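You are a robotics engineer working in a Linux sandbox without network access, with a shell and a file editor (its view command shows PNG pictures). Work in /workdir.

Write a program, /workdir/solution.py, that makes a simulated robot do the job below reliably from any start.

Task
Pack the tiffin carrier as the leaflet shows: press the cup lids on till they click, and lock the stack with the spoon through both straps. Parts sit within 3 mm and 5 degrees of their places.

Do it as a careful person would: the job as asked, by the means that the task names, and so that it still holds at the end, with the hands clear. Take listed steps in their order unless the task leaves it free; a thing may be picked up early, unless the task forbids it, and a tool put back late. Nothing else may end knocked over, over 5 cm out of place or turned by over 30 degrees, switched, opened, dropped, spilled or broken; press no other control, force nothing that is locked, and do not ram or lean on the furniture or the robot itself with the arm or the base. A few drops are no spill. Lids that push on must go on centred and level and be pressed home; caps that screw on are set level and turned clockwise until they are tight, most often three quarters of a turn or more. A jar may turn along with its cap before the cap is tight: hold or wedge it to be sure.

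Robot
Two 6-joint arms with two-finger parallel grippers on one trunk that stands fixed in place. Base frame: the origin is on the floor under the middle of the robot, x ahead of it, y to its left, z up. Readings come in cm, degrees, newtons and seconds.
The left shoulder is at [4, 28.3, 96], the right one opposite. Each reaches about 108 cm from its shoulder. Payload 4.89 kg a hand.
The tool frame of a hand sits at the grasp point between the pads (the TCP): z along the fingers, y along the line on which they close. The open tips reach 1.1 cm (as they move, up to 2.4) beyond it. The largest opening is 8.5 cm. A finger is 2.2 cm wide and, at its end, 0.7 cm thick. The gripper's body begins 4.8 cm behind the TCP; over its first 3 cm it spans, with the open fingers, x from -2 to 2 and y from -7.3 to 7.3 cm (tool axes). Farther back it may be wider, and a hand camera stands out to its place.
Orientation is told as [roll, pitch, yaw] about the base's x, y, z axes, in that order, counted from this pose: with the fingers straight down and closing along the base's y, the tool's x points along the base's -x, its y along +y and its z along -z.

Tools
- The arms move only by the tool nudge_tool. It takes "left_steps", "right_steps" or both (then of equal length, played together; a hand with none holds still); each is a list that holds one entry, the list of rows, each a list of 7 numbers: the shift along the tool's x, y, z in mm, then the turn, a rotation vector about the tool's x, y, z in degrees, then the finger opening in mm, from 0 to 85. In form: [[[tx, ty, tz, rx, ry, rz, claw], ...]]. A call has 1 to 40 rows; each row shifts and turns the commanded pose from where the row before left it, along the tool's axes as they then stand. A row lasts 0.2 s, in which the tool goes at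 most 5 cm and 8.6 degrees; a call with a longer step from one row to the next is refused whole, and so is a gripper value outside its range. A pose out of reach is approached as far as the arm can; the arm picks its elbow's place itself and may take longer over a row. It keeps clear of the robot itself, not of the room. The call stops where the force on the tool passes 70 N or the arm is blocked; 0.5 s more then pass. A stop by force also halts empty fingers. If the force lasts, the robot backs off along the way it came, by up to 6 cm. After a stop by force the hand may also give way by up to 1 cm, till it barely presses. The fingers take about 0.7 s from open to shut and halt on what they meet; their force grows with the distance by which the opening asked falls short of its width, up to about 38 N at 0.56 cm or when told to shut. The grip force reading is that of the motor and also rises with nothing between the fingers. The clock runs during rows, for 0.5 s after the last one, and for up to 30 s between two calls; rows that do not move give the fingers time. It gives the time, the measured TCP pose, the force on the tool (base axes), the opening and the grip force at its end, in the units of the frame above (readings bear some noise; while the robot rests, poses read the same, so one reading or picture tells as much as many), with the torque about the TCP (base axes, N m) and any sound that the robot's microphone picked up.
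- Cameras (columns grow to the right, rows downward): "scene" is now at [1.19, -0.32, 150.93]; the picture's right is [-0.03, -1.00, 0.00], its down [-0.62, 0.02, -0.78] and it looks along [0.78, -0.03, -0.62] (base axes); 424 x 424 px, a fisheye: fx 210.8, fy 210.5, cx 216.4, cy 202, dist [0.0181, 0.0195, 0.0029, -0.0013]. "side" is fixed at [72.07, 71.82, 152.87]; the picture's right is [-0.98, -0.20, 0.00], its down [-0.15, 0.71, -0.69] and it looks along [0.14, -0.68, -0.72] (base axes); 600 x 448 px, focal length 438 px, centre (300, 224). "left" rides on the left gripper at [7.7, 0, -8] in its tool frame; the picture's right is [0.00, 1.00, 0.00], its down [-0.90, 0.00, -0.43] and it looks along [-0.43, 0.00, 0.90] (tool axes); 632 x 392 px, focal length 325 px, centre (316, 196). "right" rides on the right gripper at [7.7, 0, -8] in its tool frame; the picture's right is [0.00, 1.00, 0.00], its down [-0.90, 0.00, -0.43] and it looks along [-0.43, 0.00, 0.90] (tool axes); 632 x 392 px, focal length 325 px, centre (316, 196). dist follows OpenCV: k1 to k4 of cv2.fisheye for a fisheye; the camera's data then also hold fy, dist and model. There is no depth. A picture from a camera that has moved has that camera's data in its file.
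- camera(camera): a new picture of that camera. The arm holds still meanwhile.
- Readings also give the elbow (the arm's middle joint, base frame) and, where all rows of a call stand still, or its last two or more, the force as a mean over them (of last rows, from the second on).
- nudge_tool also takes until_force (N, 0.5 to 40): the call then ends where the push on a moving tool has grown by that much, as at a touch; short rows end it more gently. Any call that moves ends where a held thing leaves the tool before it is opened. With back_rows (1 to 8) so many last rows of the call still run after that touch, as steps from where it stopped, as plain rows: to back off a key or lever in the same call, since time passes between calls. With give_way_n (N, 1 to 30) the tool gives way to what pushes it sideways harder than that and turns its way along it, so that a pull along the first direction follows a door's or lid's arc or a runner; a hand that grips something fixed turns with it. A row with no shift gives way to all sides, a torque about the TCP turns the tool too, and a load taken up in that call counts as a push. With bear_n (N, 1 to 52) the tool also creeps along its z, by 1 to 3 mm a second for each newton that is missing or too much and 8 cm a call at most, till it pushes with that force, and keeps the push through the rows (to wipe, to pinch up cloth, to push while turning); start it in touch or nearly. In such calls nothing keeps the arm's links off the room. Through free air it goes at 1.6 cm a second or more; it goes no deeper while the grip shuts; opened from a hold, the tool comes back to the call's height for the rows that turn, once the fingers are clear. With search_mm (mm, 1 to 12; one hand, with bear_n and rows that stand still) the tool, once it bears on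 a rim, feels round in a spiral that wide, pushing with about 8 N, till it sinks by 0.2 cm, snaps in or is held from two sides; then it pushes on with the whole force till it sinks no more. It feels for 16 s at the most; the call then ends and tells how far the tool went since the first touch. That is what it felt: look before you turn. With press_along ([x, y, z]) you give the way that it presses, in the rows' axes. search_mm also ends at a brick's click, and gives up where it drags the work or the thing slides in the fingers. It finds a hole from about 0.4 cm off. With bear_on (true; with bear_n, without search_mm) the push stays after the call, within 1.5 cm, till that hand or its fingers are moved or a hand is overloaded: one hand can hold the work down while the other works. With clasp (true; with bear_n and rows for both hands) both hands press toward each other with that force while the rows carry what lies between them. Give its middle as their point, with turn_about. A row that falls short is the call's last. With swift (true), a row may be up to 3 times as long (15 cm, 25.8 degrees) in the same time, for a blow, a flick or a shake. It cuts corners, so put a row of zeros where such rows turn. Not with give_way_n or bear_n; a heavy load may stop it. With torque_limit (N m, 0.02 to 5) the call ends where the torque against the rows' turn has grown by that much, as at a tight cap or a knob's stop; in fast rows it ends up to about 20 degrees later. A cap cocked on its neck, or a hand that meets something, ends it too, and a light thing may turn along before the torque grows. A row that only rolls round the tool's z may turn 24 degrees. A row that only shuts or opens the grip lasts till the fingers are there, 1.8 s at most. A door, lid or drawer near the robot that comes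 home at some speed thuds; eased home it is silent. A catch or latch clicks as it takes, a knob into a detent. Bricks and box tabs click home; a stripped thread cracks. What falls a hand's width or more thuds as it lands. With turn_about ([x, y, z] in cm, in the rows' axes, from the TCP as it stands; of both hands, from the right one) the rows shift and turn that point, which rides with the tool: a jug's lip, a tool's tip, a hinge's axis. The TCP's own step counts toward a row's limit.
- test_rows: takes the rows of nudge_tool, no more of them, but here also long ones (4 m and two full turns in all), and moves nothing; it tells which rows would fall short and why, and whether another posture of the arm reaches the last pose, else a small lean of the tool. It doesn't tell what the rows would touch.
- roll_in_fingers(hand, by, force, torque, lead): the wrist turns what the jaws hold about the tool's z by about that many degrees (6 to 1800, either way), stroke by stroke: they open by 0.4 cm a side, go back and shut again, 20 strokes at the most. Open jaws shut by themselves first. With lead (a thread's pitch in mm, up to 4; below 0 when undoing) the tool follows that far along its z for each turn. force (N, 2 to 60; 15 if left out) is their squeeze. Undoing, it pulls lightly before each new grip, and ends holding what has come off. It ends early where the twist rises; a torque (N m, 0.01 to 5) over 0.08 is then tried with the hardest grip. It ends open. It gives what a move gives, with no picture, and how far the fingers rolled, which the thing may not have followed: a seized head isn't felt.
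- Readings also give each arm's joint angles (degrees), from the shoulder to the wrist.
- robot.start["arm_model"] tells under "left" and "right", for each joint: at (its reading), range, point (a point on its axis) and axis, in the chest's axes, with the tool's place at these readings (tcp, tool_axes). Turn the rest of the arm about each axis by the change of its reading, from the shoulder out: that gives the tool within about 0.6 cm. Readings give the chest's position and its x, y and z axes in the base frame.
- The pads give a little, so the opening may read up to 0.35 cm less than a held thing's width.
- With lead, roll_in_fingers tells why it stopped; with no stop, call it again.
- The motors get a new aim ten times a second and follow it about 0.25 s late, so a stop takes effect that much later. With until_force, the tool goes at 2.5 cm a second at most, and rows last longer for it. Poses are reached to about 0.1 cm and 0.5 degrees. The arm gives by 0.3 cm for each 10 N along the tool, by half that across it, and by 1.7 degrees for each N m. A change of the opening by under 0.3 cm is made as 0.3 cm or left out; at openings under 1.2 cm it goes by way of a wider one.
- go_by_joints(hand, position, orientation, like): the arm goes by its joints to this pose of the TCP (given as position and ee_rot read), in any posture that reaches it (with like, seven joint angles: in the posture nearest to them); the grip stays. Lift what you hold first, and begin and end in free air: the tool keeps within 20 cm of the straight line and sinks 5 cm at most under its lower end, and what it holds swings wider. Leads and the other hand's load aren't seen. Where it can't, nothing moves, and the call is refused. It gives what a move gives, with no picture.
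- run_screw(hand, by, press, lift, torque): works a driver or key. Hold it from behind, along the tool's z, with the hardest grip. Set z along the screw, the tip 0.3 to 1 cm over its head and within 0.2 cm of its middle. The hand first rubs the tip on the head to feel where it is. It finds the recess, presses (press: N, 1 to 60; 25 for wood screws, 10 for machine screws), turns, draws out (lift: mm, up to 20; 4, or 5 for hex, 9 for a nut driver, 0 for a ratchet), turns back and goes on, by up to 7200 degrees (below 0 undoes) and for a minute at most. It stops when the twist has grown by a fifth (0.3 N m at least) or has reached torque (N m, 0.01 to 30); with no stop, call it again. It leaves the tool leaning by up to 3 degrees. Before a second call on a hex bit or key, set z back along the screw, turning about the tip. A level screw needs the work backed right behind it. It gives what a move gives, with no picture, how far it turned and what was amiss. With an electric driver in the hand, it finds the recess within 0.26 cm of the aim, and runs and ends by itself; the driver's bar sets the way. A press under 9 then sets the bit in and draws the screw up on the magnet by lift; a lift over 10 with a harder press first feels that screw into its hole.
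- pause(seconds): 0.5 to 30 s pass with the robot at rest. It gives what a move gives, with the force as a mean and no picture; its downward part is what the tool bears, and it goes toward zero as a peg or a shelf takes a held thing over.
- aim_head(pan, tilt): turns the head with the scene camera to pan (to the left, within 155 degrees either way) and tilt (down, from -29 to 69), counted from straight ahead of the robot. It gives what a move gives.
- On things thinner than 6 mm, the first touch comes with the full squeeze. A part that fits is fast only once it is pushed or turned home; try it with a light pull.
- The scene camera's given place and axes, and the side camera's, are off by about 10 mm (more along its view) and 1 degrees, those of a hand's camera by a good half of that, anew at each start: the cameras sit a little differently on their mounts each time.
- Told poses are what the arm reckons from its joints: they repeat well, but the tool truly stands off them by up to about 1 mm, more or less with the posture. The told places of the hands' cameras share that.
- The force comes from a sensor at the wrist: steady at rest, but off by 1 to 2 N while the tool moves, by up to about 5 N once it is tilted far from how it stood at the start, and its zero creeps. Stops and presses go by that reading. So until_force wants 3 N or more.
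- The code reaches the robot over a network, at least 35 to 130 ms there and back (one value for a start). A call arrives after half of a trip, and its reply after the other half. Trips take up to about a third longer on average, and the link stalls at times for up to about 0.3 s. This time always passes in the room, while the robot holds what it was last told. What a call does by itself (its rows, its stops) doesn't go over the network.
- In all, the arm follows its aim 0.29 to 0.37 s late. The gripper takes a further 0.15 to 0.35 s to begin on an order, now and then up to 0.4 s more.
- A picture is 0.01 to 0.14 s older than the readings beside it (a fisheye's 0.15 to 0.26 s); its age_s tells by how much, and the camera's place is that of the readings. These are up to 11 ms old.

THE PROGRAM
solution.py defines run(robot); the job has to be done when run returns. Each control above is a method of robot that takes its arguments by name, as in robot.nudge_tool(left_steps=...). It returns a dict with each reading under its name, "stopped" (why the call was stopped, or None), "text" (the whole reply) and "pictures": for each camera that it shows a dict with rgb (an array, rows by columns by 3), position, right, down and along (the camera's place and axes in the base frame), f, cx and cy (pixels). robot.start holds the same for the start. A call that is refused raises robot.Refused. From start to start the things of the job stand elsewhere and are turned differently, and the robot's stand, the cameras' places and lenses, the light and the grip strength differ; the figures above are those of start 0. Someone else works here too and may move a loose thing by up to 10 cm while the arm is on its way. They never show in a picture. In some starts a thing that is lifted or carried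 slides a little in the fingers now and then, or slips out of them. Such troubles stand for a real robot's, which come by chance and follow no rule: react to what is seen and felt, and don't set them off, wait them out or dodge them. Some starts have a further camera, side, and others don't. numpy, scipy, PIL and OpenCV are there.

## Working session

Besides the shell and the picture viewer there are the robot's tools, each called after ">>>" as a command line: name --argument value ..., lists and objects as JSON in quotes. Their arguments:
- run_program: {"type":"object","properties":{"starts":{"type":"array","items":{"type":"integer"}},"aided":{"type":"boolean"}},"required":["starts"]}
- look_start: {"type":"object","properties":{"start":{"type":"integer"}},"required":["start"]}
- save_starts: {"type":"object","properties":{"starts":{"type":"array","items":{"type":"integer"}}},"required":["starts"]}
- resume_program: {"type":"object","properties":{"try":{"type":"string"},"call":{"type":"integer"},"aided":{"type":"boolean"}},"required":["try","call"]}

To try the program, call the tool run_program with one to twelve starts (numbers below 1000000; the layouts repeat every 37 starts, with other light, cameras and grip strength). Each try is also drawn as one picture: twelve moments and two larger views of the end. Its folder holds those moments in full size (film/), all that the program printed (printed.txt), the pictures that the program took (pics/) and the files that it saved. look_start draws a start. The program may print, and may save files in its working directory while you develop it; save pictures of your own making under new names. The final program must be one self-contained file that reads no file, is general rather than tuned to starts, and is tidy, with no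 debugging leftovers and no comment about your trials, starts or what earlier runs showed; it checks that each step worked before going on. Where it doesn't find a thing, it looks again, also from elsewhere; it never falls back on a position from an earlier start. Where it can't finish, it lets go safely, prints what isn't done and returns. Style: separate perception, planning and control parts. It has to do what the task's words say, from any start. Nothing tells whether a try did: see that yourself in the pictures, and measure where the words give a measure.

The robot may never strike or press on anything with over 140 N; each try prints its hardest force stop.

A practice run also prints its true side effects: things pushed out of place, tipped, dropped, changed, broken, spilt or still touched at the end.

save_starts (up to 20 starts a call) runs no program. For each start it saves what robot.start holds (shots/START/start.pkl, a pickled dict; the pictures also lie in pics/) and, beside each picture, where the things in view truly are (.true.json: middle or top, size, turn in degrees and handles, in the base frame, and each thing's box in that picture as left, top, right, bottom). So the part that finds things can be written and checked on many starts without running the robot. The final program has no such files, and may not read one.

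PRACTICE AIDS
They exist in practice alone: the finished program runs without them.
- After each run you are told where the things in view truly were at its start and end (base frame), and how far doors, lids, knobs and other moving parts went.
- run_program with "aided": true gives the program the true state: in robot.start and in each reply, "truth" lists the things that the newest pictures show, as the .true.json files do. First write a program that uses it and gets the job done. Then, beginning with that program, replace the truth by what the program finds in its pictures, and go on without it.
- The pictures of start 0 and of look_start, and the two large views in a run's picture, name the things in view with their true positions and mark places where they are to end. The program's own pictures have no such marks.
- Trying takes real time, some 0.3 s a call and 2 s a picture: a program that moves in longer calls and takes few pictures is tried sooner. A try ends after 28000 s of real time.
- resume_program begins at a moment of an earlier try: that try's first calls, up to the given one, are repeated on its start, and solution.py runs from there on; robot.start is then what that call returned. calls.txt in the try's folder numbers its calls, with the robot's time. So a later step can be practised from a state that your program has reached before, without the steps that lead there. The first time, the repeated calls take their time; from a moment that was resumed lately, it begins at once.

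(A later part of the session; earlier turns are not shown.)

View /workdir/pics/m1.png

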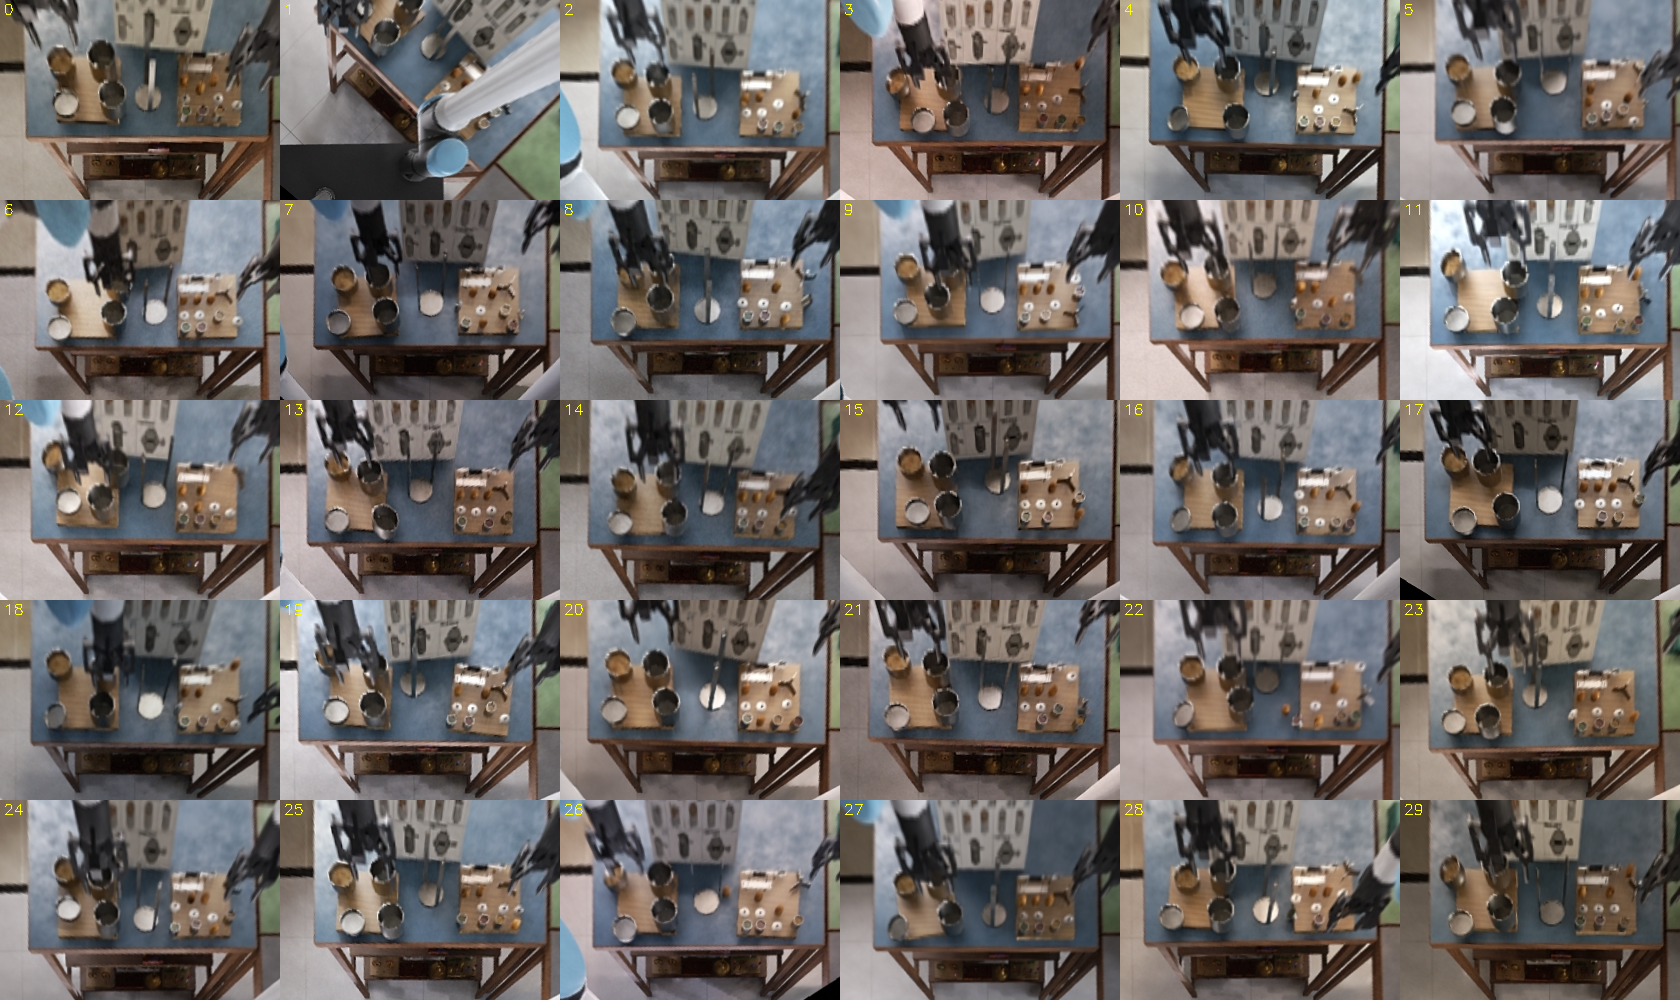

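```bash
cd /workdir; ls; ls dev src runs; cat dev/lib1.py
```

```text
dev
pics
runs
shots
solution.py
src
start0
tools_summ.py
dev:
calib_test.py
cam.py
e1.py
e2.py
e3.py
e4.py
e5.py
e6.py
lib0.py
lib1.py
mont.py
o.sh
rec.py
t_boards.py
t_hand.py
t_hand2.py
wrap.py
zoom.py

runs:
002_start1
004_start0
005_start6
006_start6
007_start6
008_start0
008_start22
008_start6
008_start7
009_start6
010_start6
011_start6
012_start6
013_start6
014_start6
015_start0
015_start5
015_start6
016_start0
016_start5
016_start6

src:
import numpy as np, cv2, pickle, time
from scipy.spatial.transform import Rotation as Rot
DOWN=np.diag([-1.,1.,-1.])
UP=np.array([0.,0.,1.])
def unit(v): return np.asarray(v,float)/np.linalg.norm(v)
def turn(axis,deg): return Rot.from_rotvec(unit(axis)*deg,degrees=True).as_matrix()
def pose(p=(0,0,0),R=np.eye(3)):
    T=np.eye(4);T[:3,:3]=R;T[:3,3]=p;return T
def inv(T): return pose(-T[:3,:3].T@T[:3,3],T[:3,:3].T)
def rpy(r,p,y): return Rot.from_euler('xyz',[r,p,y],degrees=True).as_matrix()@DOWN
def tool(p,yaw=0,pitch=0,roll=0): return pose(p,rpy(roll,pitch,yaw))
def rpy_of(T): return Rot.from_matrix(T[:3,:3]@DOWN).as_euler('xyz',degrees=True)
def shifted(T,d): return pose(T[:3,3]+d,T[:3,:3])
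def heading(a): return np.array([np.cos(np.radians(a)),np.sin(np.radians(a)),0])
MOUNT=pose([7.7,0,-8],np.array([[0,1,0],[-.9027,0,-.4303],[-.4303,0,.9027]]).T)
def ik(side,T):
    s=1 if side=='right' else -1
    z=T[:3,2]; W=T[:3,3]-24.2*z-np.array([6,-42*s,96.])
    q1=np.arctan2(W[1],W[0])-s*np.arcsin(13.4/np.hypot(W[0],W[1]))
    n=np.array([-np.sin(q1),np.cos(q1),0]); a=unit(np.cross(z,n))
    P=W-10*a-s*13.4*n
    q6=np.degrees(np.arctan2(T[:3,1]@a,-T[:3,0]@a))
    return np.linalg.norm(P),q6
class Arm:
    def __init__(s,robot,side):
        s.r=robot;s.side=side;s.take(robot.start);s.cmd=s.T.copy();s.claw=s.width*10 if s.width<8.4 else 85.
    def take(s,r):
        s.last=r;h=s.side
        s.T=pose(r[h+'_position'],rpy(*r[h+'_ee_rot']));s.F=np.array(r.get(h+'_mean force',r[h+'_wrist_force']));s.width=r[h+'_gripper_width']
    def rows(s,A,B,step,tstep=8.):
        d=B[:3,3]-A[:3,3]
        ya,yb=ik(s.side,A)[1],ik(s.side,B)[1]
        rv=Rot.from_matrix(A[:3,:3].T@B[:3,:3]).as_rotvec(degrees=True)
        spin=yb-ya
        if abs(spin)<90: spin=0
        rest=Rot.from_matrix(A[:3,:3].T@B[:3,:3]@turn(UP,-spin)).as_rotvec(degrees=True)
        n=max(1,int(np.ceil(max(np.linalg.norm(d)/step,(abs(spin)+np.linalg.norm(rest))/tstep))))
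        out=[];P=A
        for i in range(1,n+1):
            Q=pose(A[:3,3]+d*i/n,A[:3,:3]@Rot.from_rotvec(rest*i/n,degrees=True).as_matrix()@turn(UP,spin*i/n))
            D=inv(P)@Q;P=Q
            out.append([*map(float,D[:3,3]*10),*map(float,Rot.from_matrix(D[:3,:3]).as_rotvec(degrees=True)),float(s.claw)])
        return out
    def send(s,rows,**kw):
        for i in range(0,len(rows),40):
            s.take(s.r.nudge_tool(**{s.side+'_steps':[rows[i:i+40]]},**kw))
            if s.last['stopped']: break
    def show(s,tag):
        r=s.last;h=s.side
        extra={k:v for k,v in r.items() if not k.startswith(('left_','right_','chest','head')) and k not in('text','pictures','truth','time_s','stopped') and 'joints allow' not in k}
        print(f"[{len(s.r.log)-1}] {tag} {h} cmd",np.round(s.cmd[:3,3],2),np.round(rpy_of(s.cmd),1),'at',r[h+'_position'],r[h+'_ee_rot'],'F',s.F,'M',r[h+'_torque'],'w',s.width,r[h+'_grip_force'],(r['stopped'] or '')[:18],extra or '')
    def go(s,*Ts,claw=None,step=4.5,still=0,**kw):
        if claw is not None:s.claw=claw
        rows=[];A=s.cmd
        for B in Ts: rows+=s.rows(A,B,step);A=B
        rows+=[[0,0,0,0,0,0,float(s.claw)]]*still
        s.send(rows,**kw); s.cmd=A; s.show('go')
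        if s.last['stopped'] or kw or np.linalg.norm(s.T[:3,3]-A[:3,3])>0.5: s.cmd=s.T.copy()
    def grip(s,claw):
        s.claw=claw; s.send([[0,0,0,0,0,0,float(claw)]]); s.show('grip')
    def still(s,n=3):
        s.send([[0,0,0,0,0,0,float(s.claw)]]*n); s.show('still')
    def pic(s): return s.r.camera(camera=s.side)['pictures'][s.side]
def looking(target,dist,yaw,off=25.5):
    """tool pose whose camera is dist from target, off degrees from straight down"""
    R=rpy(0,25.5-off,yaw); C=R@MOUNT[:3,:3]
    return pose(np.array(target)-C[:,2]*dist-R@MOUNT[:3,3],R)
def tip(w): return 1.1+np.sqrt(5.75**2-(3.7-(8.54-w)/2)**2)-4.4
def oriented(yaw,lean=0): return turn(UP,yaw)@turn([0,1,0],lean)@DOWN
def tips_at(p,R,w): return pose(np.array(p,float)-R[:,2]*tip(w),R)
def truth(r,name,near):
    c=[t for t in r['truth'] if t['name']==name]
    t=min(c,key=lambda t:np.linalg.norm(np.array(t['centre'][:2])-near[:2])); return t
def tell(arm,*names):
    r=arm.r.camera(camera=arm.side)
    for t in r.get('truth',[]):
        if any(n in t['name'] for n in names): print('    ',t['name'],t['centre'],t['yaw'],t['tilt'],t['foot_top_z'])
    return r
def cam_at(eye,target,up=UP):
    z=unit(np.array(target,float)-eye); x=unit(np.cross(z,up)); y=np.cross(z,x)
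    return pose(eye,np.array([-x,-y,z]).T)@inv(MOUNT)
def boxes(w):
    h,t=w/2,tip(w); s=w/8.5
    knee=(6.3+1.0*s, -6.35-2.4*s)
    both=[(1.1,h,h+.8,t-3.75,t),(1.1,h,h+1.35,t-3.9,t-.5),(1.4,h,h+3.1,t-5.7,t-3.9),(1.95,0 if w<1 else min(h,1.),h+1.4,-8.5,t-3.9)]
    for k in(1,2,3):
        a,b=(k-1)/3,k/3
        both.append((1.5,0,h+3.1+(knee[0]-h-3.1)*b,knee[1]-1.2,t-4.6+(knee[1]+.9-t+4.6)*a))
    B=[(-x,x,*sorted((sg*y0,sg*y1)),z0,z1) for x,y0,y1,z0,z1 in both for sg in(1,-1)]
    B+=[(-3,3,-3.8,3.8,-10,-5.2),(-3.8,3.8,-2.2,2.2,-22,-9),(-2.2,2.2,-3.8,3.8,-22,-9),(-3.1,3.1,-3.1,3.1,-22,-9),(6.6,9.5,-1.5,1.5,-12,-8.8),(3,7,-1.,1.,-13.2,-10.5),(-5.5,-3,-1.65,1.65,-12.5,-8.6)]
    B=np.array(B); return B[:,0::2],B[:,1::2]
def gap(T,w,P):
    lo,hi=boxes(w); Q=(P-T[:3,3])@T[:3,:3]
    d=np.maximum(lo[:,None]-Q,Q-hi[:,None]); g=np.linalg.norm(np.maximum(d,0),axis=2)+np.minimum(d.max(2),0)
    return round(g.min(),2),int(g.min(1).argmin())

def ringp(c,r,z):
    a=np.radians(np.arange(0,360,3)); return np.c_[c[0]+r*np.cos(a),c[1]+r*np.sin(a),z+0*a]
def straps(c,yaw): return np.array([np.r_[c[:2],z]+sx*x*heading(yaw)+y*heading(yaw+90) for sx in(1,-1) for x in(6.25,6.55) for z in np.arange(74,92.6,.5) for y in np.linspace(-1,1,3)])
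def best_yaw(arm,f,w,P,yaws=range(-180,180,10),ups=(0,2,4,7,10,13)):
    sc=[(min(min(gap(shifted(f(y),[0,0,u]),w,P)[0] for u in ups),1.)-abs(ik(arm.side,f(y))[1])/1000,y) for y in yaws]
    print('   best',sorted(sc)[::-1][:4]); return max(sc)[1]
def where(arm,name,near):
    t=truth(arm.r.camera(camera=arm.side),name,np.array(near)); print('    ',t['name'],t['centre'],t['yaw'],t['tilt'],t['foot_top_z']); return t
```

```bash
cd /workdir; cat dev/t_boards.py dev/cam.py dev/calib_test.py dev/rec.py dev/wrap.py dev/o.sh dev/mont.py dev/zoom.py tools_summ.py
```

```text
import sys,pickle,time; sys.path.insert(0,'dev'); sys.path.insert(0,'.')
from lib1 import *
from tools_summ import things
def plan_view(p,z,xs,ys):
    X,Y=np.meshgrid(xs,ys,indexing='ij')
    Q=(np.stack([X,Y,0*X+z],-1)-p['position'])@np.array([p['right'],p['down'],p['along']]).T
    r=np.hypot(Q[...,0],Q[...,1])+1e-9; th=np.arctan2(r,Q[...,2])
    d=th*(1+sum(k*th**(2*i+2) for i,k in enumerate(p['dist'])))/r
    return cv2.remap(p['rgb'],np.float32(p['cx']+p['f']*d*Q[...,0]-.5),np.float32(p['cy']+p['fy']*d*Q[...,1]-.5),cv2.INTER_LINEAR)
if __name__=='__main__':
  ims=[]
  for s in range(37):
    d=pickle.load(open(f'shots/{s}/start.pkl','rb')); p=d['pictures']['scene']
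    sp=[t for t in things(s) if t['name']=='locking spoon'][0]
    im=plan_view(p,75.6,np.arange(130,30,-.5)+sp['centre'][0]-95,np.arange(70,-70,-.5)+sp['centre'][1]+30)
    im=im[:,:,::-1].copy(); cv2.putText(im,str(s),(3,14),0,.5,(0,255,255),1); ims.append(im)
  ims=ims[:30]
  cv2.imwrite('pics/m1.png',np.vstack([np.hstack(ims[i:i+6]) for i in range(0,30,6)]))
import json,cv2,numpy as np
def load(path):
    c=json.load(open(path[:-4]+'.json'))
    for k in('position','right','down','along'): c[k]=np.array(c[k],float)
    c['rgb']=cv2.imread(path)[:,:,::-1].copy()
    return c
def ray(c,u,v):
    d=c['along']+c['right']*(u-c['cx'])/c['f']+c['down']*(v-c['cy'])/c['f']
    return d/np.linalg.norm(d)
def onz(c,u,v,z):
    d=ray(c,u,v); return c['position']+d*(z-c['position'][2])/d[2]
def proj(c,P):
    Q=np.asarray(P,float)-c['position']
    z=Q@c['along']
    return np.stack([c['cx']+c['f']*(Q@c['right'])/z,c['cy']+c['f']*(Q@c['down'])/z],-1)
def tri(obs):
    A=np.zeros((3,3));b=np.zeros(3)
    for c,u,v in obs:
        d=ray(c,u,v);M=np.eye(3)-np.outer(d,d);A+=M;b+=M@c['position']
    return np.linalg.solve(A,b)
import sys,pickle,time; sys.path.insert(0,'/workdir/dev')
from lib1 import *
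from scipy.optimize import least_squares
def views(run,side):
    log=pickle.load(open(run+'/log.pkl','rb')); out=[];last=None
    for n,kw,r in log:
        if 'right_position' in r: last=r
        if n=='camera' and kw['camera']==side:
            p=r['pictures'][side]
            C=pose(p['position'],np.array([p['right'],p['down'],p['along']]).T)
            U,_,Vt=np.linalg.svd(C[:3,:3]);C[:3,:3]=U@Vt
            T=pose(last[side+'_position'],rpy(*last[side+'_ee_rot']))
            out.append(dict(rgb=p['rgb'],C=C,T=T,f=p['f']))
    return out,log[0][2].get('truth')
def feats(v):
    g=cv2.cvtColor(v['rgb'],cv2.COLOR_RGB2GRAY)
    g=np.clip(np.sqrt(g/np.percentile(g,98))*235,0,255).astype(np.uint8)
    k,d=cv2.SIFT_create(contrastThreshold=0.015,enable_precise_upscale=True).detectAndCompute(g,None)
    d=np.sqrt(d/d.sum(1,keepdims=True))
    uv=np.array([a.pt for a in k]); sz=np.array([a.size for a in k])
    return uv,d,sz
def rays(uv,f=325.3,k1=0):
    x=(uv+0.5-[316,196])/f; x=x*(1+k1*(x*x).sum(1,keepdims=True))
    r=np.c_[x,np.ones(len(uv))]; return r/np.linalg.norm(r,axis=1,keepdims=True)
def delta(x): return pose(x[:3],Rot.from_rotvec(x[3:6],degrees=True).as_matrix())
def epi(A,B,ra,rb):
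    a=ra@A[:3,:3].T;b=rb@B[:3,:3].T;t=B[:3,3]-A[:3,3]
    n=np.cross(a,b); e=n@t
    g=np.sqrt((np.cross(t,a)**2).sum(1)+(np.cross(t,b)**2).sum(1))
    da=(np.cross(t,b)*n).sum(1)/(n*n).sum(1)
    return e/g*325,da
def matches(V):
    F=[feats(v) for v in V];M=[]
    for i in range(len(V)):
        for j in range(i):
            S=F[i][1]@F[j][1].T
            b=S.argmax(1); s1=S.max(1); S2=S.copy();S2[np.arange(len(b)),b]=0; s2=S2.max(1)
            ok=(np.sqrt(np.maximum(2-2*s1,0))<0.8*np.sqrt(2-2*s2))&(S.argmax(0)[b]==np.arange(len(b)))&(F[i][2]<12)
            a,c=F[i][0][ok],F[j][0][b[ok]]
            if not ok.any(): continue
            e,d=epi(V[i]['C'],V[j]['C'],rays(a),rays(c))
            ok=(abs(e)<15)&(d>17)&(np.linalg.norm(a-c,axis=1)>3)
            if ok.sum()>3: M.append((i,j,a[ok],c[ok]))
    return M
def solve(V,M,key='C',extra=False,free=False):
    base=[v['C'] if key=='C' else pose((v['T']@MOUNT)[:3,3],v['C'][:3,:3]) for v in V]
    def res(x):
        D=delta(x);f=325.3*(1+x[6]/100*extra);k1=x[7]/100*extra
        Cs=[B@D for B in base]
        if free: Cs=[C@delta(x[8+6*i:14+6*i]) for i,C in enumerate(Cs)]
        r=[epi(Cs[i],Cs[j],rays(a,f,k1),rays(c,f,k1))[0] for i,j,a,c in M]
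        return np.concatenate(r+[x[:8]*0.1]+([x[8:]*5] if free else []))
    x=np.zeros(8+(6*len(V) if free else 0))
    for sc in(3,1,0.5): x=least_squares(res,x,loss='cauchy',f_scale=sc).x
    r=res(x); return x,np.median(abs(r)),(abs(r)<1).sum(),len(r)
if __name__=='__main__':
  np.set_printoptions(precision=3,suppress=True,linewidth=200)
  for run in sys.argv[1:]:
    for side in('right','left'):
        V,_=views(run,side); t=time.time(); M=matches(V)
        print(run,side,time.time()-t)
        for key in'CT':
            print('  ',key,*solve(V,M,key))
        print('  extra',*solve(V,M,'C',True))
        x,*r=solve(V,M,'C',True,True); print('  free',x[:8],r,x[8:].reshape(-1,6).std(0))
class Rec:
    """dev only: records every call"""
    def __init__(s,robot):
        s._r=robot; s.start=robot.start; s.Refused=robot.Refused; s.log=[('start',{},robot.start)]
    def __getattr__(s,n):
        f=getattr(s._r,n)
        def g(**kw):
            r=f(**kw); s.log.append((n,kw,r)); return r
        return g
    def save(s,name='log.pkl'):
        import pickle
        pickle.dump(s.log,open(name,'wb'))
def run(robot):
    import contextlib,traceback
    robot=Rec(robot)
    with open('out.txt','w') as f, contextlib.redirect_stdout(f):
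        try: main(robot)
        except Exception: print(traceback.format_exc())
    robot.save()
#!/bin/bash
sed -e 's/stopped in row [0-9]*[^;]*asked; the commanded[^{]*got/TOUCH/' -e 's/np.float64//g' -e 's/  */ /g' $1/out.txt | cut -c1-${2:-200}
import sys,cv2,numpy as np
# mont.py out scale rot cols files...
out=sys.argv[1]; sc=float(sys.argv[2]); rot=int(sys.argv[3]); cols=int(sys.argv[4])
ims=[]
for f in sys.argv[5:]:
    im=cv2.imread(f)
    if rot: im=im[::-1,::-1]
    im=cv2.resize(im,None,fx=sc,fy=sc,interpolation=cv2.INTER_CUBIC if sc>1 else cv2.INTER_AREA).copy()
    cv2.putText(im,f.split('/')[-1],(4,14),0,0.45,(0,255,255),1)
    ims.append(im)
h=max(i.shape[0] for i in ims); w=max(i.shape[1] for i in ims)
rows=(len(ims)+cols-1)//cols
W=np.zeros((rows*h,cols*w,3),np.uint8)
for k,i in enumerate(ims): W[k//cols*h:k//cols*h+i.shape[0],k%cols*w:k%cols*w+i.shape[1]]=i
cv2.imwrite(out,W)
import cv2,numpy as np,sys
def zoom(f,x0,y0,w,h,s,grid=10,gamma=0.8):
    im=cv2.imread(f)[y0:y0+h,x0:x0+w].astype(np.float32)
    im=(np.clip(im/np.percentile(im,99.5),0,1)**gamma*255).astype(np.uint8)
    im=cv2.resize(im,None,fx=s,fy=s,interpolation=cv2.INTER_CUBIC)
    if grid:
      for x in range(-(-x0//grid)*grid,x0+w,grid):
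        X=int((x-x0+.5)*s); cv2.line(im,(X,0),(X,6),(0,255,255),1)
        if x%(2*grid)==0: cv2.putText(im,str(x),(X-12,18),0,0.38,(0,255,255),1)
      for y in range(-(-y0//grid)*grid,y0+h,grid):
        Y=int((y-y0+.5)*s); cv2.line(im,(0,Y),(6,Y),(0,255,255),1)
        if y%(2*grid)==0: cv2.putText(im,str(y),(8,Y+4),0,0.38,(0,255,255),1)
    return im
if __name__=='__main__':
    a=sys.argv; cv2.imwrite(a[1],zoom(a[2],*map(int,a[3:8])))
import json,glob,pickle,numpy as np,sys
def things(s):
    out={}
    for f in glob.glob(f'shots/{s}/pics/*.true.json'):
        for t in json.load(open(f))['things']:
            out[(t['name'],tuple(t['centre']))]=t
    return sorted(out.values(),key=lambda t:(t['name'],t['centre']))
if __name__=='__main__':
  for s in range(int(sys.argv[1]),int(sys.argv[2])):
    d=pickle.load(open(f'shots/{s}/start.pkl','rb'))
    print('== start',s,'head',d['head pan, tilt'],'L',d['left_position'],'R',d['right_position'],list(d['pictures']), 'chest',d['chest position'])
    for t in things(s):
        print('   ',t['name'],t['centre'],t['size'],t['yaw'],t['tilt'],{k:v for k,v in t.items() if k not in('name','centre','size','yaw','tilt','box','foot_top_z')} or '')
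```

```bash
cd /workdir; python tools_summ.py 0 2; python tools_summ.py 4 5;  python tools_summ.py 22 23; cat dev/e1.py | head -60
```

```text
== start 0 head [-1.9, 38.4] L [59.79, 20.69, 110.91] R [53.48, -29.73, 107.27] ['scene', 'right', 'left', 'side'] chest [0.0, -0.01, 95.98]
    deep tiffin tin [80.3, 12.1, 78.6] [12.2, 12.2, 6.0] -97.0 0 
    deep tiffin tin [97.1, 16.7, 78.6] [12.2, 12.2, 6.0] 88.0 0 
    flatbread tin [98.2, 36.1, 77.4] [12.2, 12.2, 3.6] -106.0 0 
    fried dumpling [87.6, -28.4, 77.4] [4.0, 4.0, 3.6] -155.0 0 
    fried dumpling [90.9, -34.6, 77.4] [4.0, 4.0, 3.6] 170.0 0 
    fried dumpling [90.9, -21.0, 77.4] [4.0, 4.0, 3.6] 90.0 0 
    locking spoon [103.3, -30.0, 76.7] [21.5, 3.2, 0.8] -90.0 0 
    relish cup [76.0, -37.1, 77.1] [4.7, 4.7, 3.0] 90.0 0 
    relish cup [76.0, -29.3, 77.1] [4.7, 4.7, 3.0] 90.0 0 
    relish cup [76.0, -21.5, 77.1] [4.7, 4.7, 3.0] 90.0 0 
    relish cup lid [80.6, -46.3, 76.7] [4.9, 4.9, 2.2] -54.0 0 
    relish cup lid [83.7, -21.5, 76.7] [4.9, 4.9, 2.2] 90.0 0 
    tiffin cover [81.2, 34.8, 76.6] [12.2, 12.2, 2.0] -106.0 0 
    tiffin divider [94.4, -46.2, 77.4] [10.0, 8.6, 3.6] 101.0 0 
    tiffin frame [86.4, -4.1, 83.2] [13.1, 12.5, 18.5] 8.0 0 
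    tiffin handle [97.5, -26.5, 79.1] [14.8, 3.4, 5.5] -90.0 0 
== start 1 head [-45.7, 47.1] L [46.79, -7.75, 101.93] R [20.66, -92.11, 108.8] ['scene', 'right', 'left', 'side'] chest [-0.0, 0.0, 96.0]
    deep tiffin tin [66.8, -28.7, 78.6] [12.2, 12.2, 6.0] 26.0 0 
    deep tiffin tin [81.8, -40.0, 78.6] [12.2, 12.2, 6.0] 40.0 0 
    flatbread tin [97.4, -27.7, 77.4] [12.2, 12.2, 3.6] -8.0 0 
    fried dumpling [28.9, -65.1, 77.4] [4.0, 4.0, 3.6] -151.0 0 
    fried dumpling [45.8, -68.3, 77.4] [4.0, 4.0, 3.6] 85.0 0 
    fried dumpling [50.6, -63.4, 77.4] [4.0, 4.0, 3.6] 45.0 0 
    locking spoon [53.1, -78.5, 76.7] [21.5, 3.2, 0.8] -135.0 0 
    relish cup [25.7, -75.4, 77.1] [4.7, 4.7, 3.0] -65.0 0 
    relish cup [31.3, -80.8, 77.1] [4.7, 4.7, 3.0] -134.0 0 
    relish cup [34.1, -58.9, 77.1] [4.7, 4.7, 3.0] 45.0 0 
    relish cup lid [39.6, -64.3, 76.7] [4.9, 4.9, 2.2] 45.0 0 
    relish cup lid [45.1, -58.7, 76.7] [4.9, 4.9, 2.2] 45.0 0 
    tiffin cover [83.6, -18.0, 76.6] [12.2, 12.2, 2.0] 40.0 0 
    tiffin divider [36.8, -87.8, 77.4] [10.0, 8.6, 3.6] -126.0 0 
    tiffin frame [65.8, -54.6, 83.2] [13.1, 12.5, 18.5] 169.0 0 
    tiffin handle [51.4, -72.0, 79.1] [14.8, 3.4, 5.5] -135.0 0 
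== start 4 head [-3.0, 42.9] L [54.16, 14.64, 110.08] R [47.98, -38.24, 109.35] ['scene', 'right', 'left', 'side'] chest [-0.02, -0.02, 96.0]
    deep tiffin tin [64.6, 11.1, 78.6] [12.2, 12.2, 6.0] 64.0 0 
    deep tiffin tin [86.8, 15.4, 78.6] [12.2, 12.2, 6.0] 88.0 0 
    flatbread tin [89.7, 35.5, 77.4] [12.2, 12.2, 3.6] -143.0 0 
    fried dumpling [80.9, -27.8, 77.4] [4.0, 4.0, 3.6] 130.0 0 
    fried dumpling [87.2, -40.6, 77.4] [4.0, 4.0, 3.6] 117.0 0 
    fried dumpling [88.8, -47.6, 77.4] [4.0, 4.0, 3.6] -110.0 0 
    locking spoon [93.3, -29.9, 76.7] [21.5, 3.2, 0.8] -90.0 0 
    relish cup [66.0, -37.1, 77.1] [4.7, 4.7, 3.0] 90.0 0 
    relish cup [66.0, -29.3, 77.1] [4.7, 4.7, 3.0] 90.0 0 
    relish cup [66.0, -21.5, 77.1] [4.7, 4.7, 3.0] 90.0 0 
    relish cup lid [73.7, -29.3, 76.7] [4.9, 4.9, 2.2] 90.0 0 
    relish cup lid [80.9, -17.1, 76.0] [4.9, 4.9, 2.2] -9.0 38 
    tiffin cover [67.0, 39.9, 76.4] [12.2, 12.2, 2.0] -11.0 15 
    tiffin divider [73.1, -47.9, 77.4] [10.0, 8.6, 3.6] -140.0 0 
    tiffin frame [88.1, -3.3, 83.2] [13.1, 12.5, 18.5] -159.0 0 
    tiffin handle [87.5, -26.5, 79.1] [14.8, 3.4, 5.5] -90.0 0 
== start 22 head [0.4, 41.3] L [55.31, 8.94, 110.85] R [48.96, -38.16, 110.74] ['scene', 'right', 'left', 'side'] chest [-0.0, 0.02, 95.99]
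    deep tiffin tin [75.6, 5.9, 78.6] [12.2, 12.2, 6.0] -108.0 0 
    deep tiffin tin [90.7, 10.9, 78.6] [12.2, 12.2, 6.0] 91.0 0 
    flatbread tin [94.2, 30.0, 77.4] [12.2, 12.2, 3.6] -111.0 0 
    fried dumpling [69.9, -31.8, 77.4] [4.0, 4.0, 3.6] -174.0 0 
    fried dumpling [76.6, -16.2, 75.9] [4.0, 4.0, 3.6] -6.0 141 
    fried dumpling [85.9, -39.6, 77.4] [4.0, 4.0, 3.6] 170.0 0 
    locking spoon [98.3, -34.9, 76.7] [21.5, 3.2, 0.8] -90.0 0 
    relish cup [70.0, -21.9, 76.4] [4.7, 4.7, 3.0] 28.0 32 
    relish cup [71.0, -42.1, 77.1] [4.7, 4.7, 3.0] 90.0 0 
    relish cup [71.2, -49.0, 77.1] [4.7, 4.7, 3.0] -179.0 0 
    relish cup lid [78.0, -30.6, 76.7] [4.9, 4.9, 2.2] -60.0 0 
    relish cup lid [97.2, -52.5, 76.7] [4.9, 4.9, 2.2] -139.0 0 
    tiffin cover [73.4, 34.4, 76.4] [12.2, 12.2, 2.0] 109.0 15 
    tiffin divider [82.9, -56.3, 76.5] [10.0, 8.6, 3.6] 154.0 22 
    tiffin frame [92.9, -6.7, 83.2] [13.1, 12.5, 18.5] 105.0 0 
    tiffin handle [92.5, -31.5, 79.1] [14.8, 3.4, 5.5] -90.0 0 
def main(robot):
    R=Arm(robot,'right');L=Arm(robot,'left')
    fc=np.array([75.9,-6.5,0]); fy=-54
    L.go(tool([55,30,108]))
    for k in range(2):
        p=fc+6.4*heading(fy)+[0,0,90.0]
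        G=tips_at(p,oriented(fy+90),0.3)
        R.go(shifted(G,[0,0,12]),claw=25); R.go(shifted(G,[0,0,4])); t=truth(tell(R,'frame'),'tiffin frame',fc)
        fc=np.array(t['centre'])*[1,1,0]; fy=t['yaw']
    R.go(G,until_force=5); R.grip(0); R.still()
    new=np.array([72,-3.,0]); M=pose(new,turn(UP,-90-fy))@pose(-fc)
    R.go(shifted(G,[0,0,1.5]),step=1); R.still(); R.go(shifted(M@G,[0,0,1.5]),step=1.5); tell(R,'frame')
    R.go(shifted(M@G,[0,0,-0.3]),until_force=4,step=0.3); R.still(); R.grip(25); R.go(shifted(R.cmd,[0,0,8])); R.go(tool([60,-30,105]),claw=85); r=tell(R,'frame')
    fc=np.array(truth(r,'tiffin frame',fc)['centre'])*[1,1,0]
    # tin
    tc=np.array([69.5,13.8,81.6]); G=tips_at(tc+5.95*heading(180)-[0,0,2.5],oriented(90),0.3)
    L.go(shifted(G,[0,0,14]),claw=25); L.go(shifted(G,[0,0,4]));L.go(G,until_force=5); L.grip(0)
    L.go(shifted(G,[0,0,4]),step=1); tell(L,'deep')
    P=shifted(G,fc+[0,0,80.4]-tc)
    L.go(shifted(G,[0,0,18]),shifted(P,[0,0,19.2]),still=2); tell(L,'deep','frame'); R.pic()
    L.go(shifted(P,[0,0,1.5]),until_force=5); L.still(); tell(L,'deep','frame')
    L.go(shifted(P,[0,0,-0.8]),until_force=5,step=0.2); L.still(); tell(L,'deep','frame')
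    L.grip(20); L.go(shifted(L.cmd,[0,0,18])); L.go(tool([55,30,108]),claw=85); r=tell(L,'deep','frame')
    t=truth(r,'deep tiffin tin',fc); tc=np.array(t['centre'])
    # green cup at bearing 0 (frame +y), no lean
    cc=np.array([64.9,-21.5,78.6]); G=tips_at(cc-[0,0,1.3],oriented(0),4.7)
    R.go(shifted(G,[0,0,12]),claw=62); R.go(shifted(G,[0,0,4])); tell(R,'cup'); R.go(G,until_force=5); R.grip(0); R.go(shifted(G,[0,0,19]));tell(R,'cup')
    P=shifted(G,np.r_[tc[:2]+[2.9,0],t['foot_top_z'][0]+0.3+3]-cc)
    R.go(shifted(P,[0,0,19])); R.go(shifted(P,[0,0,8]),until_force=5);R.pic(); R.go(shifted(P,[0,0,-0.8]),until_force=4,step=0.3); R.still(); tell(R,'cup','deep','frame')
    R.grip(54); R.still(); R.go(shifted(R.cmd,[0,0,19]));tell(R,'cup','deep','frame')
```

View /workdir/start0/pics/000_side.png

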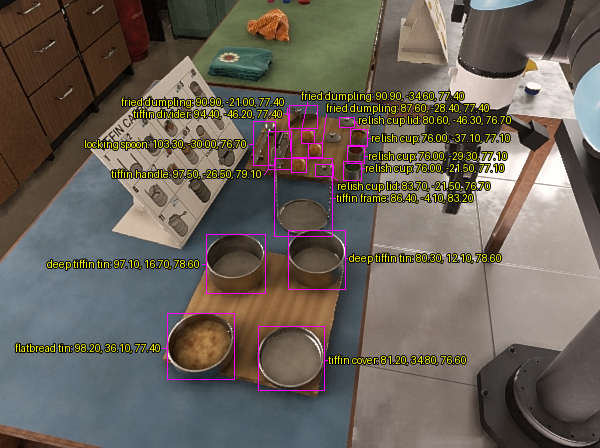

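```bash
cd /workdir; ls runs/008_start22/pics; python dev/mont.py pics/m1.png 0.75 1 3 $(ls runs/008_start22/pics/*right.png | head -12)
```

```text
000_left.json
000_left.png
000_right.json
000_right.png
000_scene.json
000_scene.png
000_side.json
000_side.png
002_right.json
002_right.png
005_right.json
005_right.png
007_right.json
007_right.png
010_right.json
010_right.png
012_right.json
012_right.png
015_right.json
015_right.png
017_right.json
017_right.png
020_right.json
020_right.png
024_right.json
024_right.png
026_right.json
026_right.png
030_left.json
030_left.png
033_left.json
033_left.png
035_left.json
035_left.png
038_left.json
038_left.png
040_left.json
040_left.png
043_left.json
043_left.png
045_left.json
045_left.png
048_left.json
048_left.png
051_left.json
051_left.png
054_left.json
054_left.png
```

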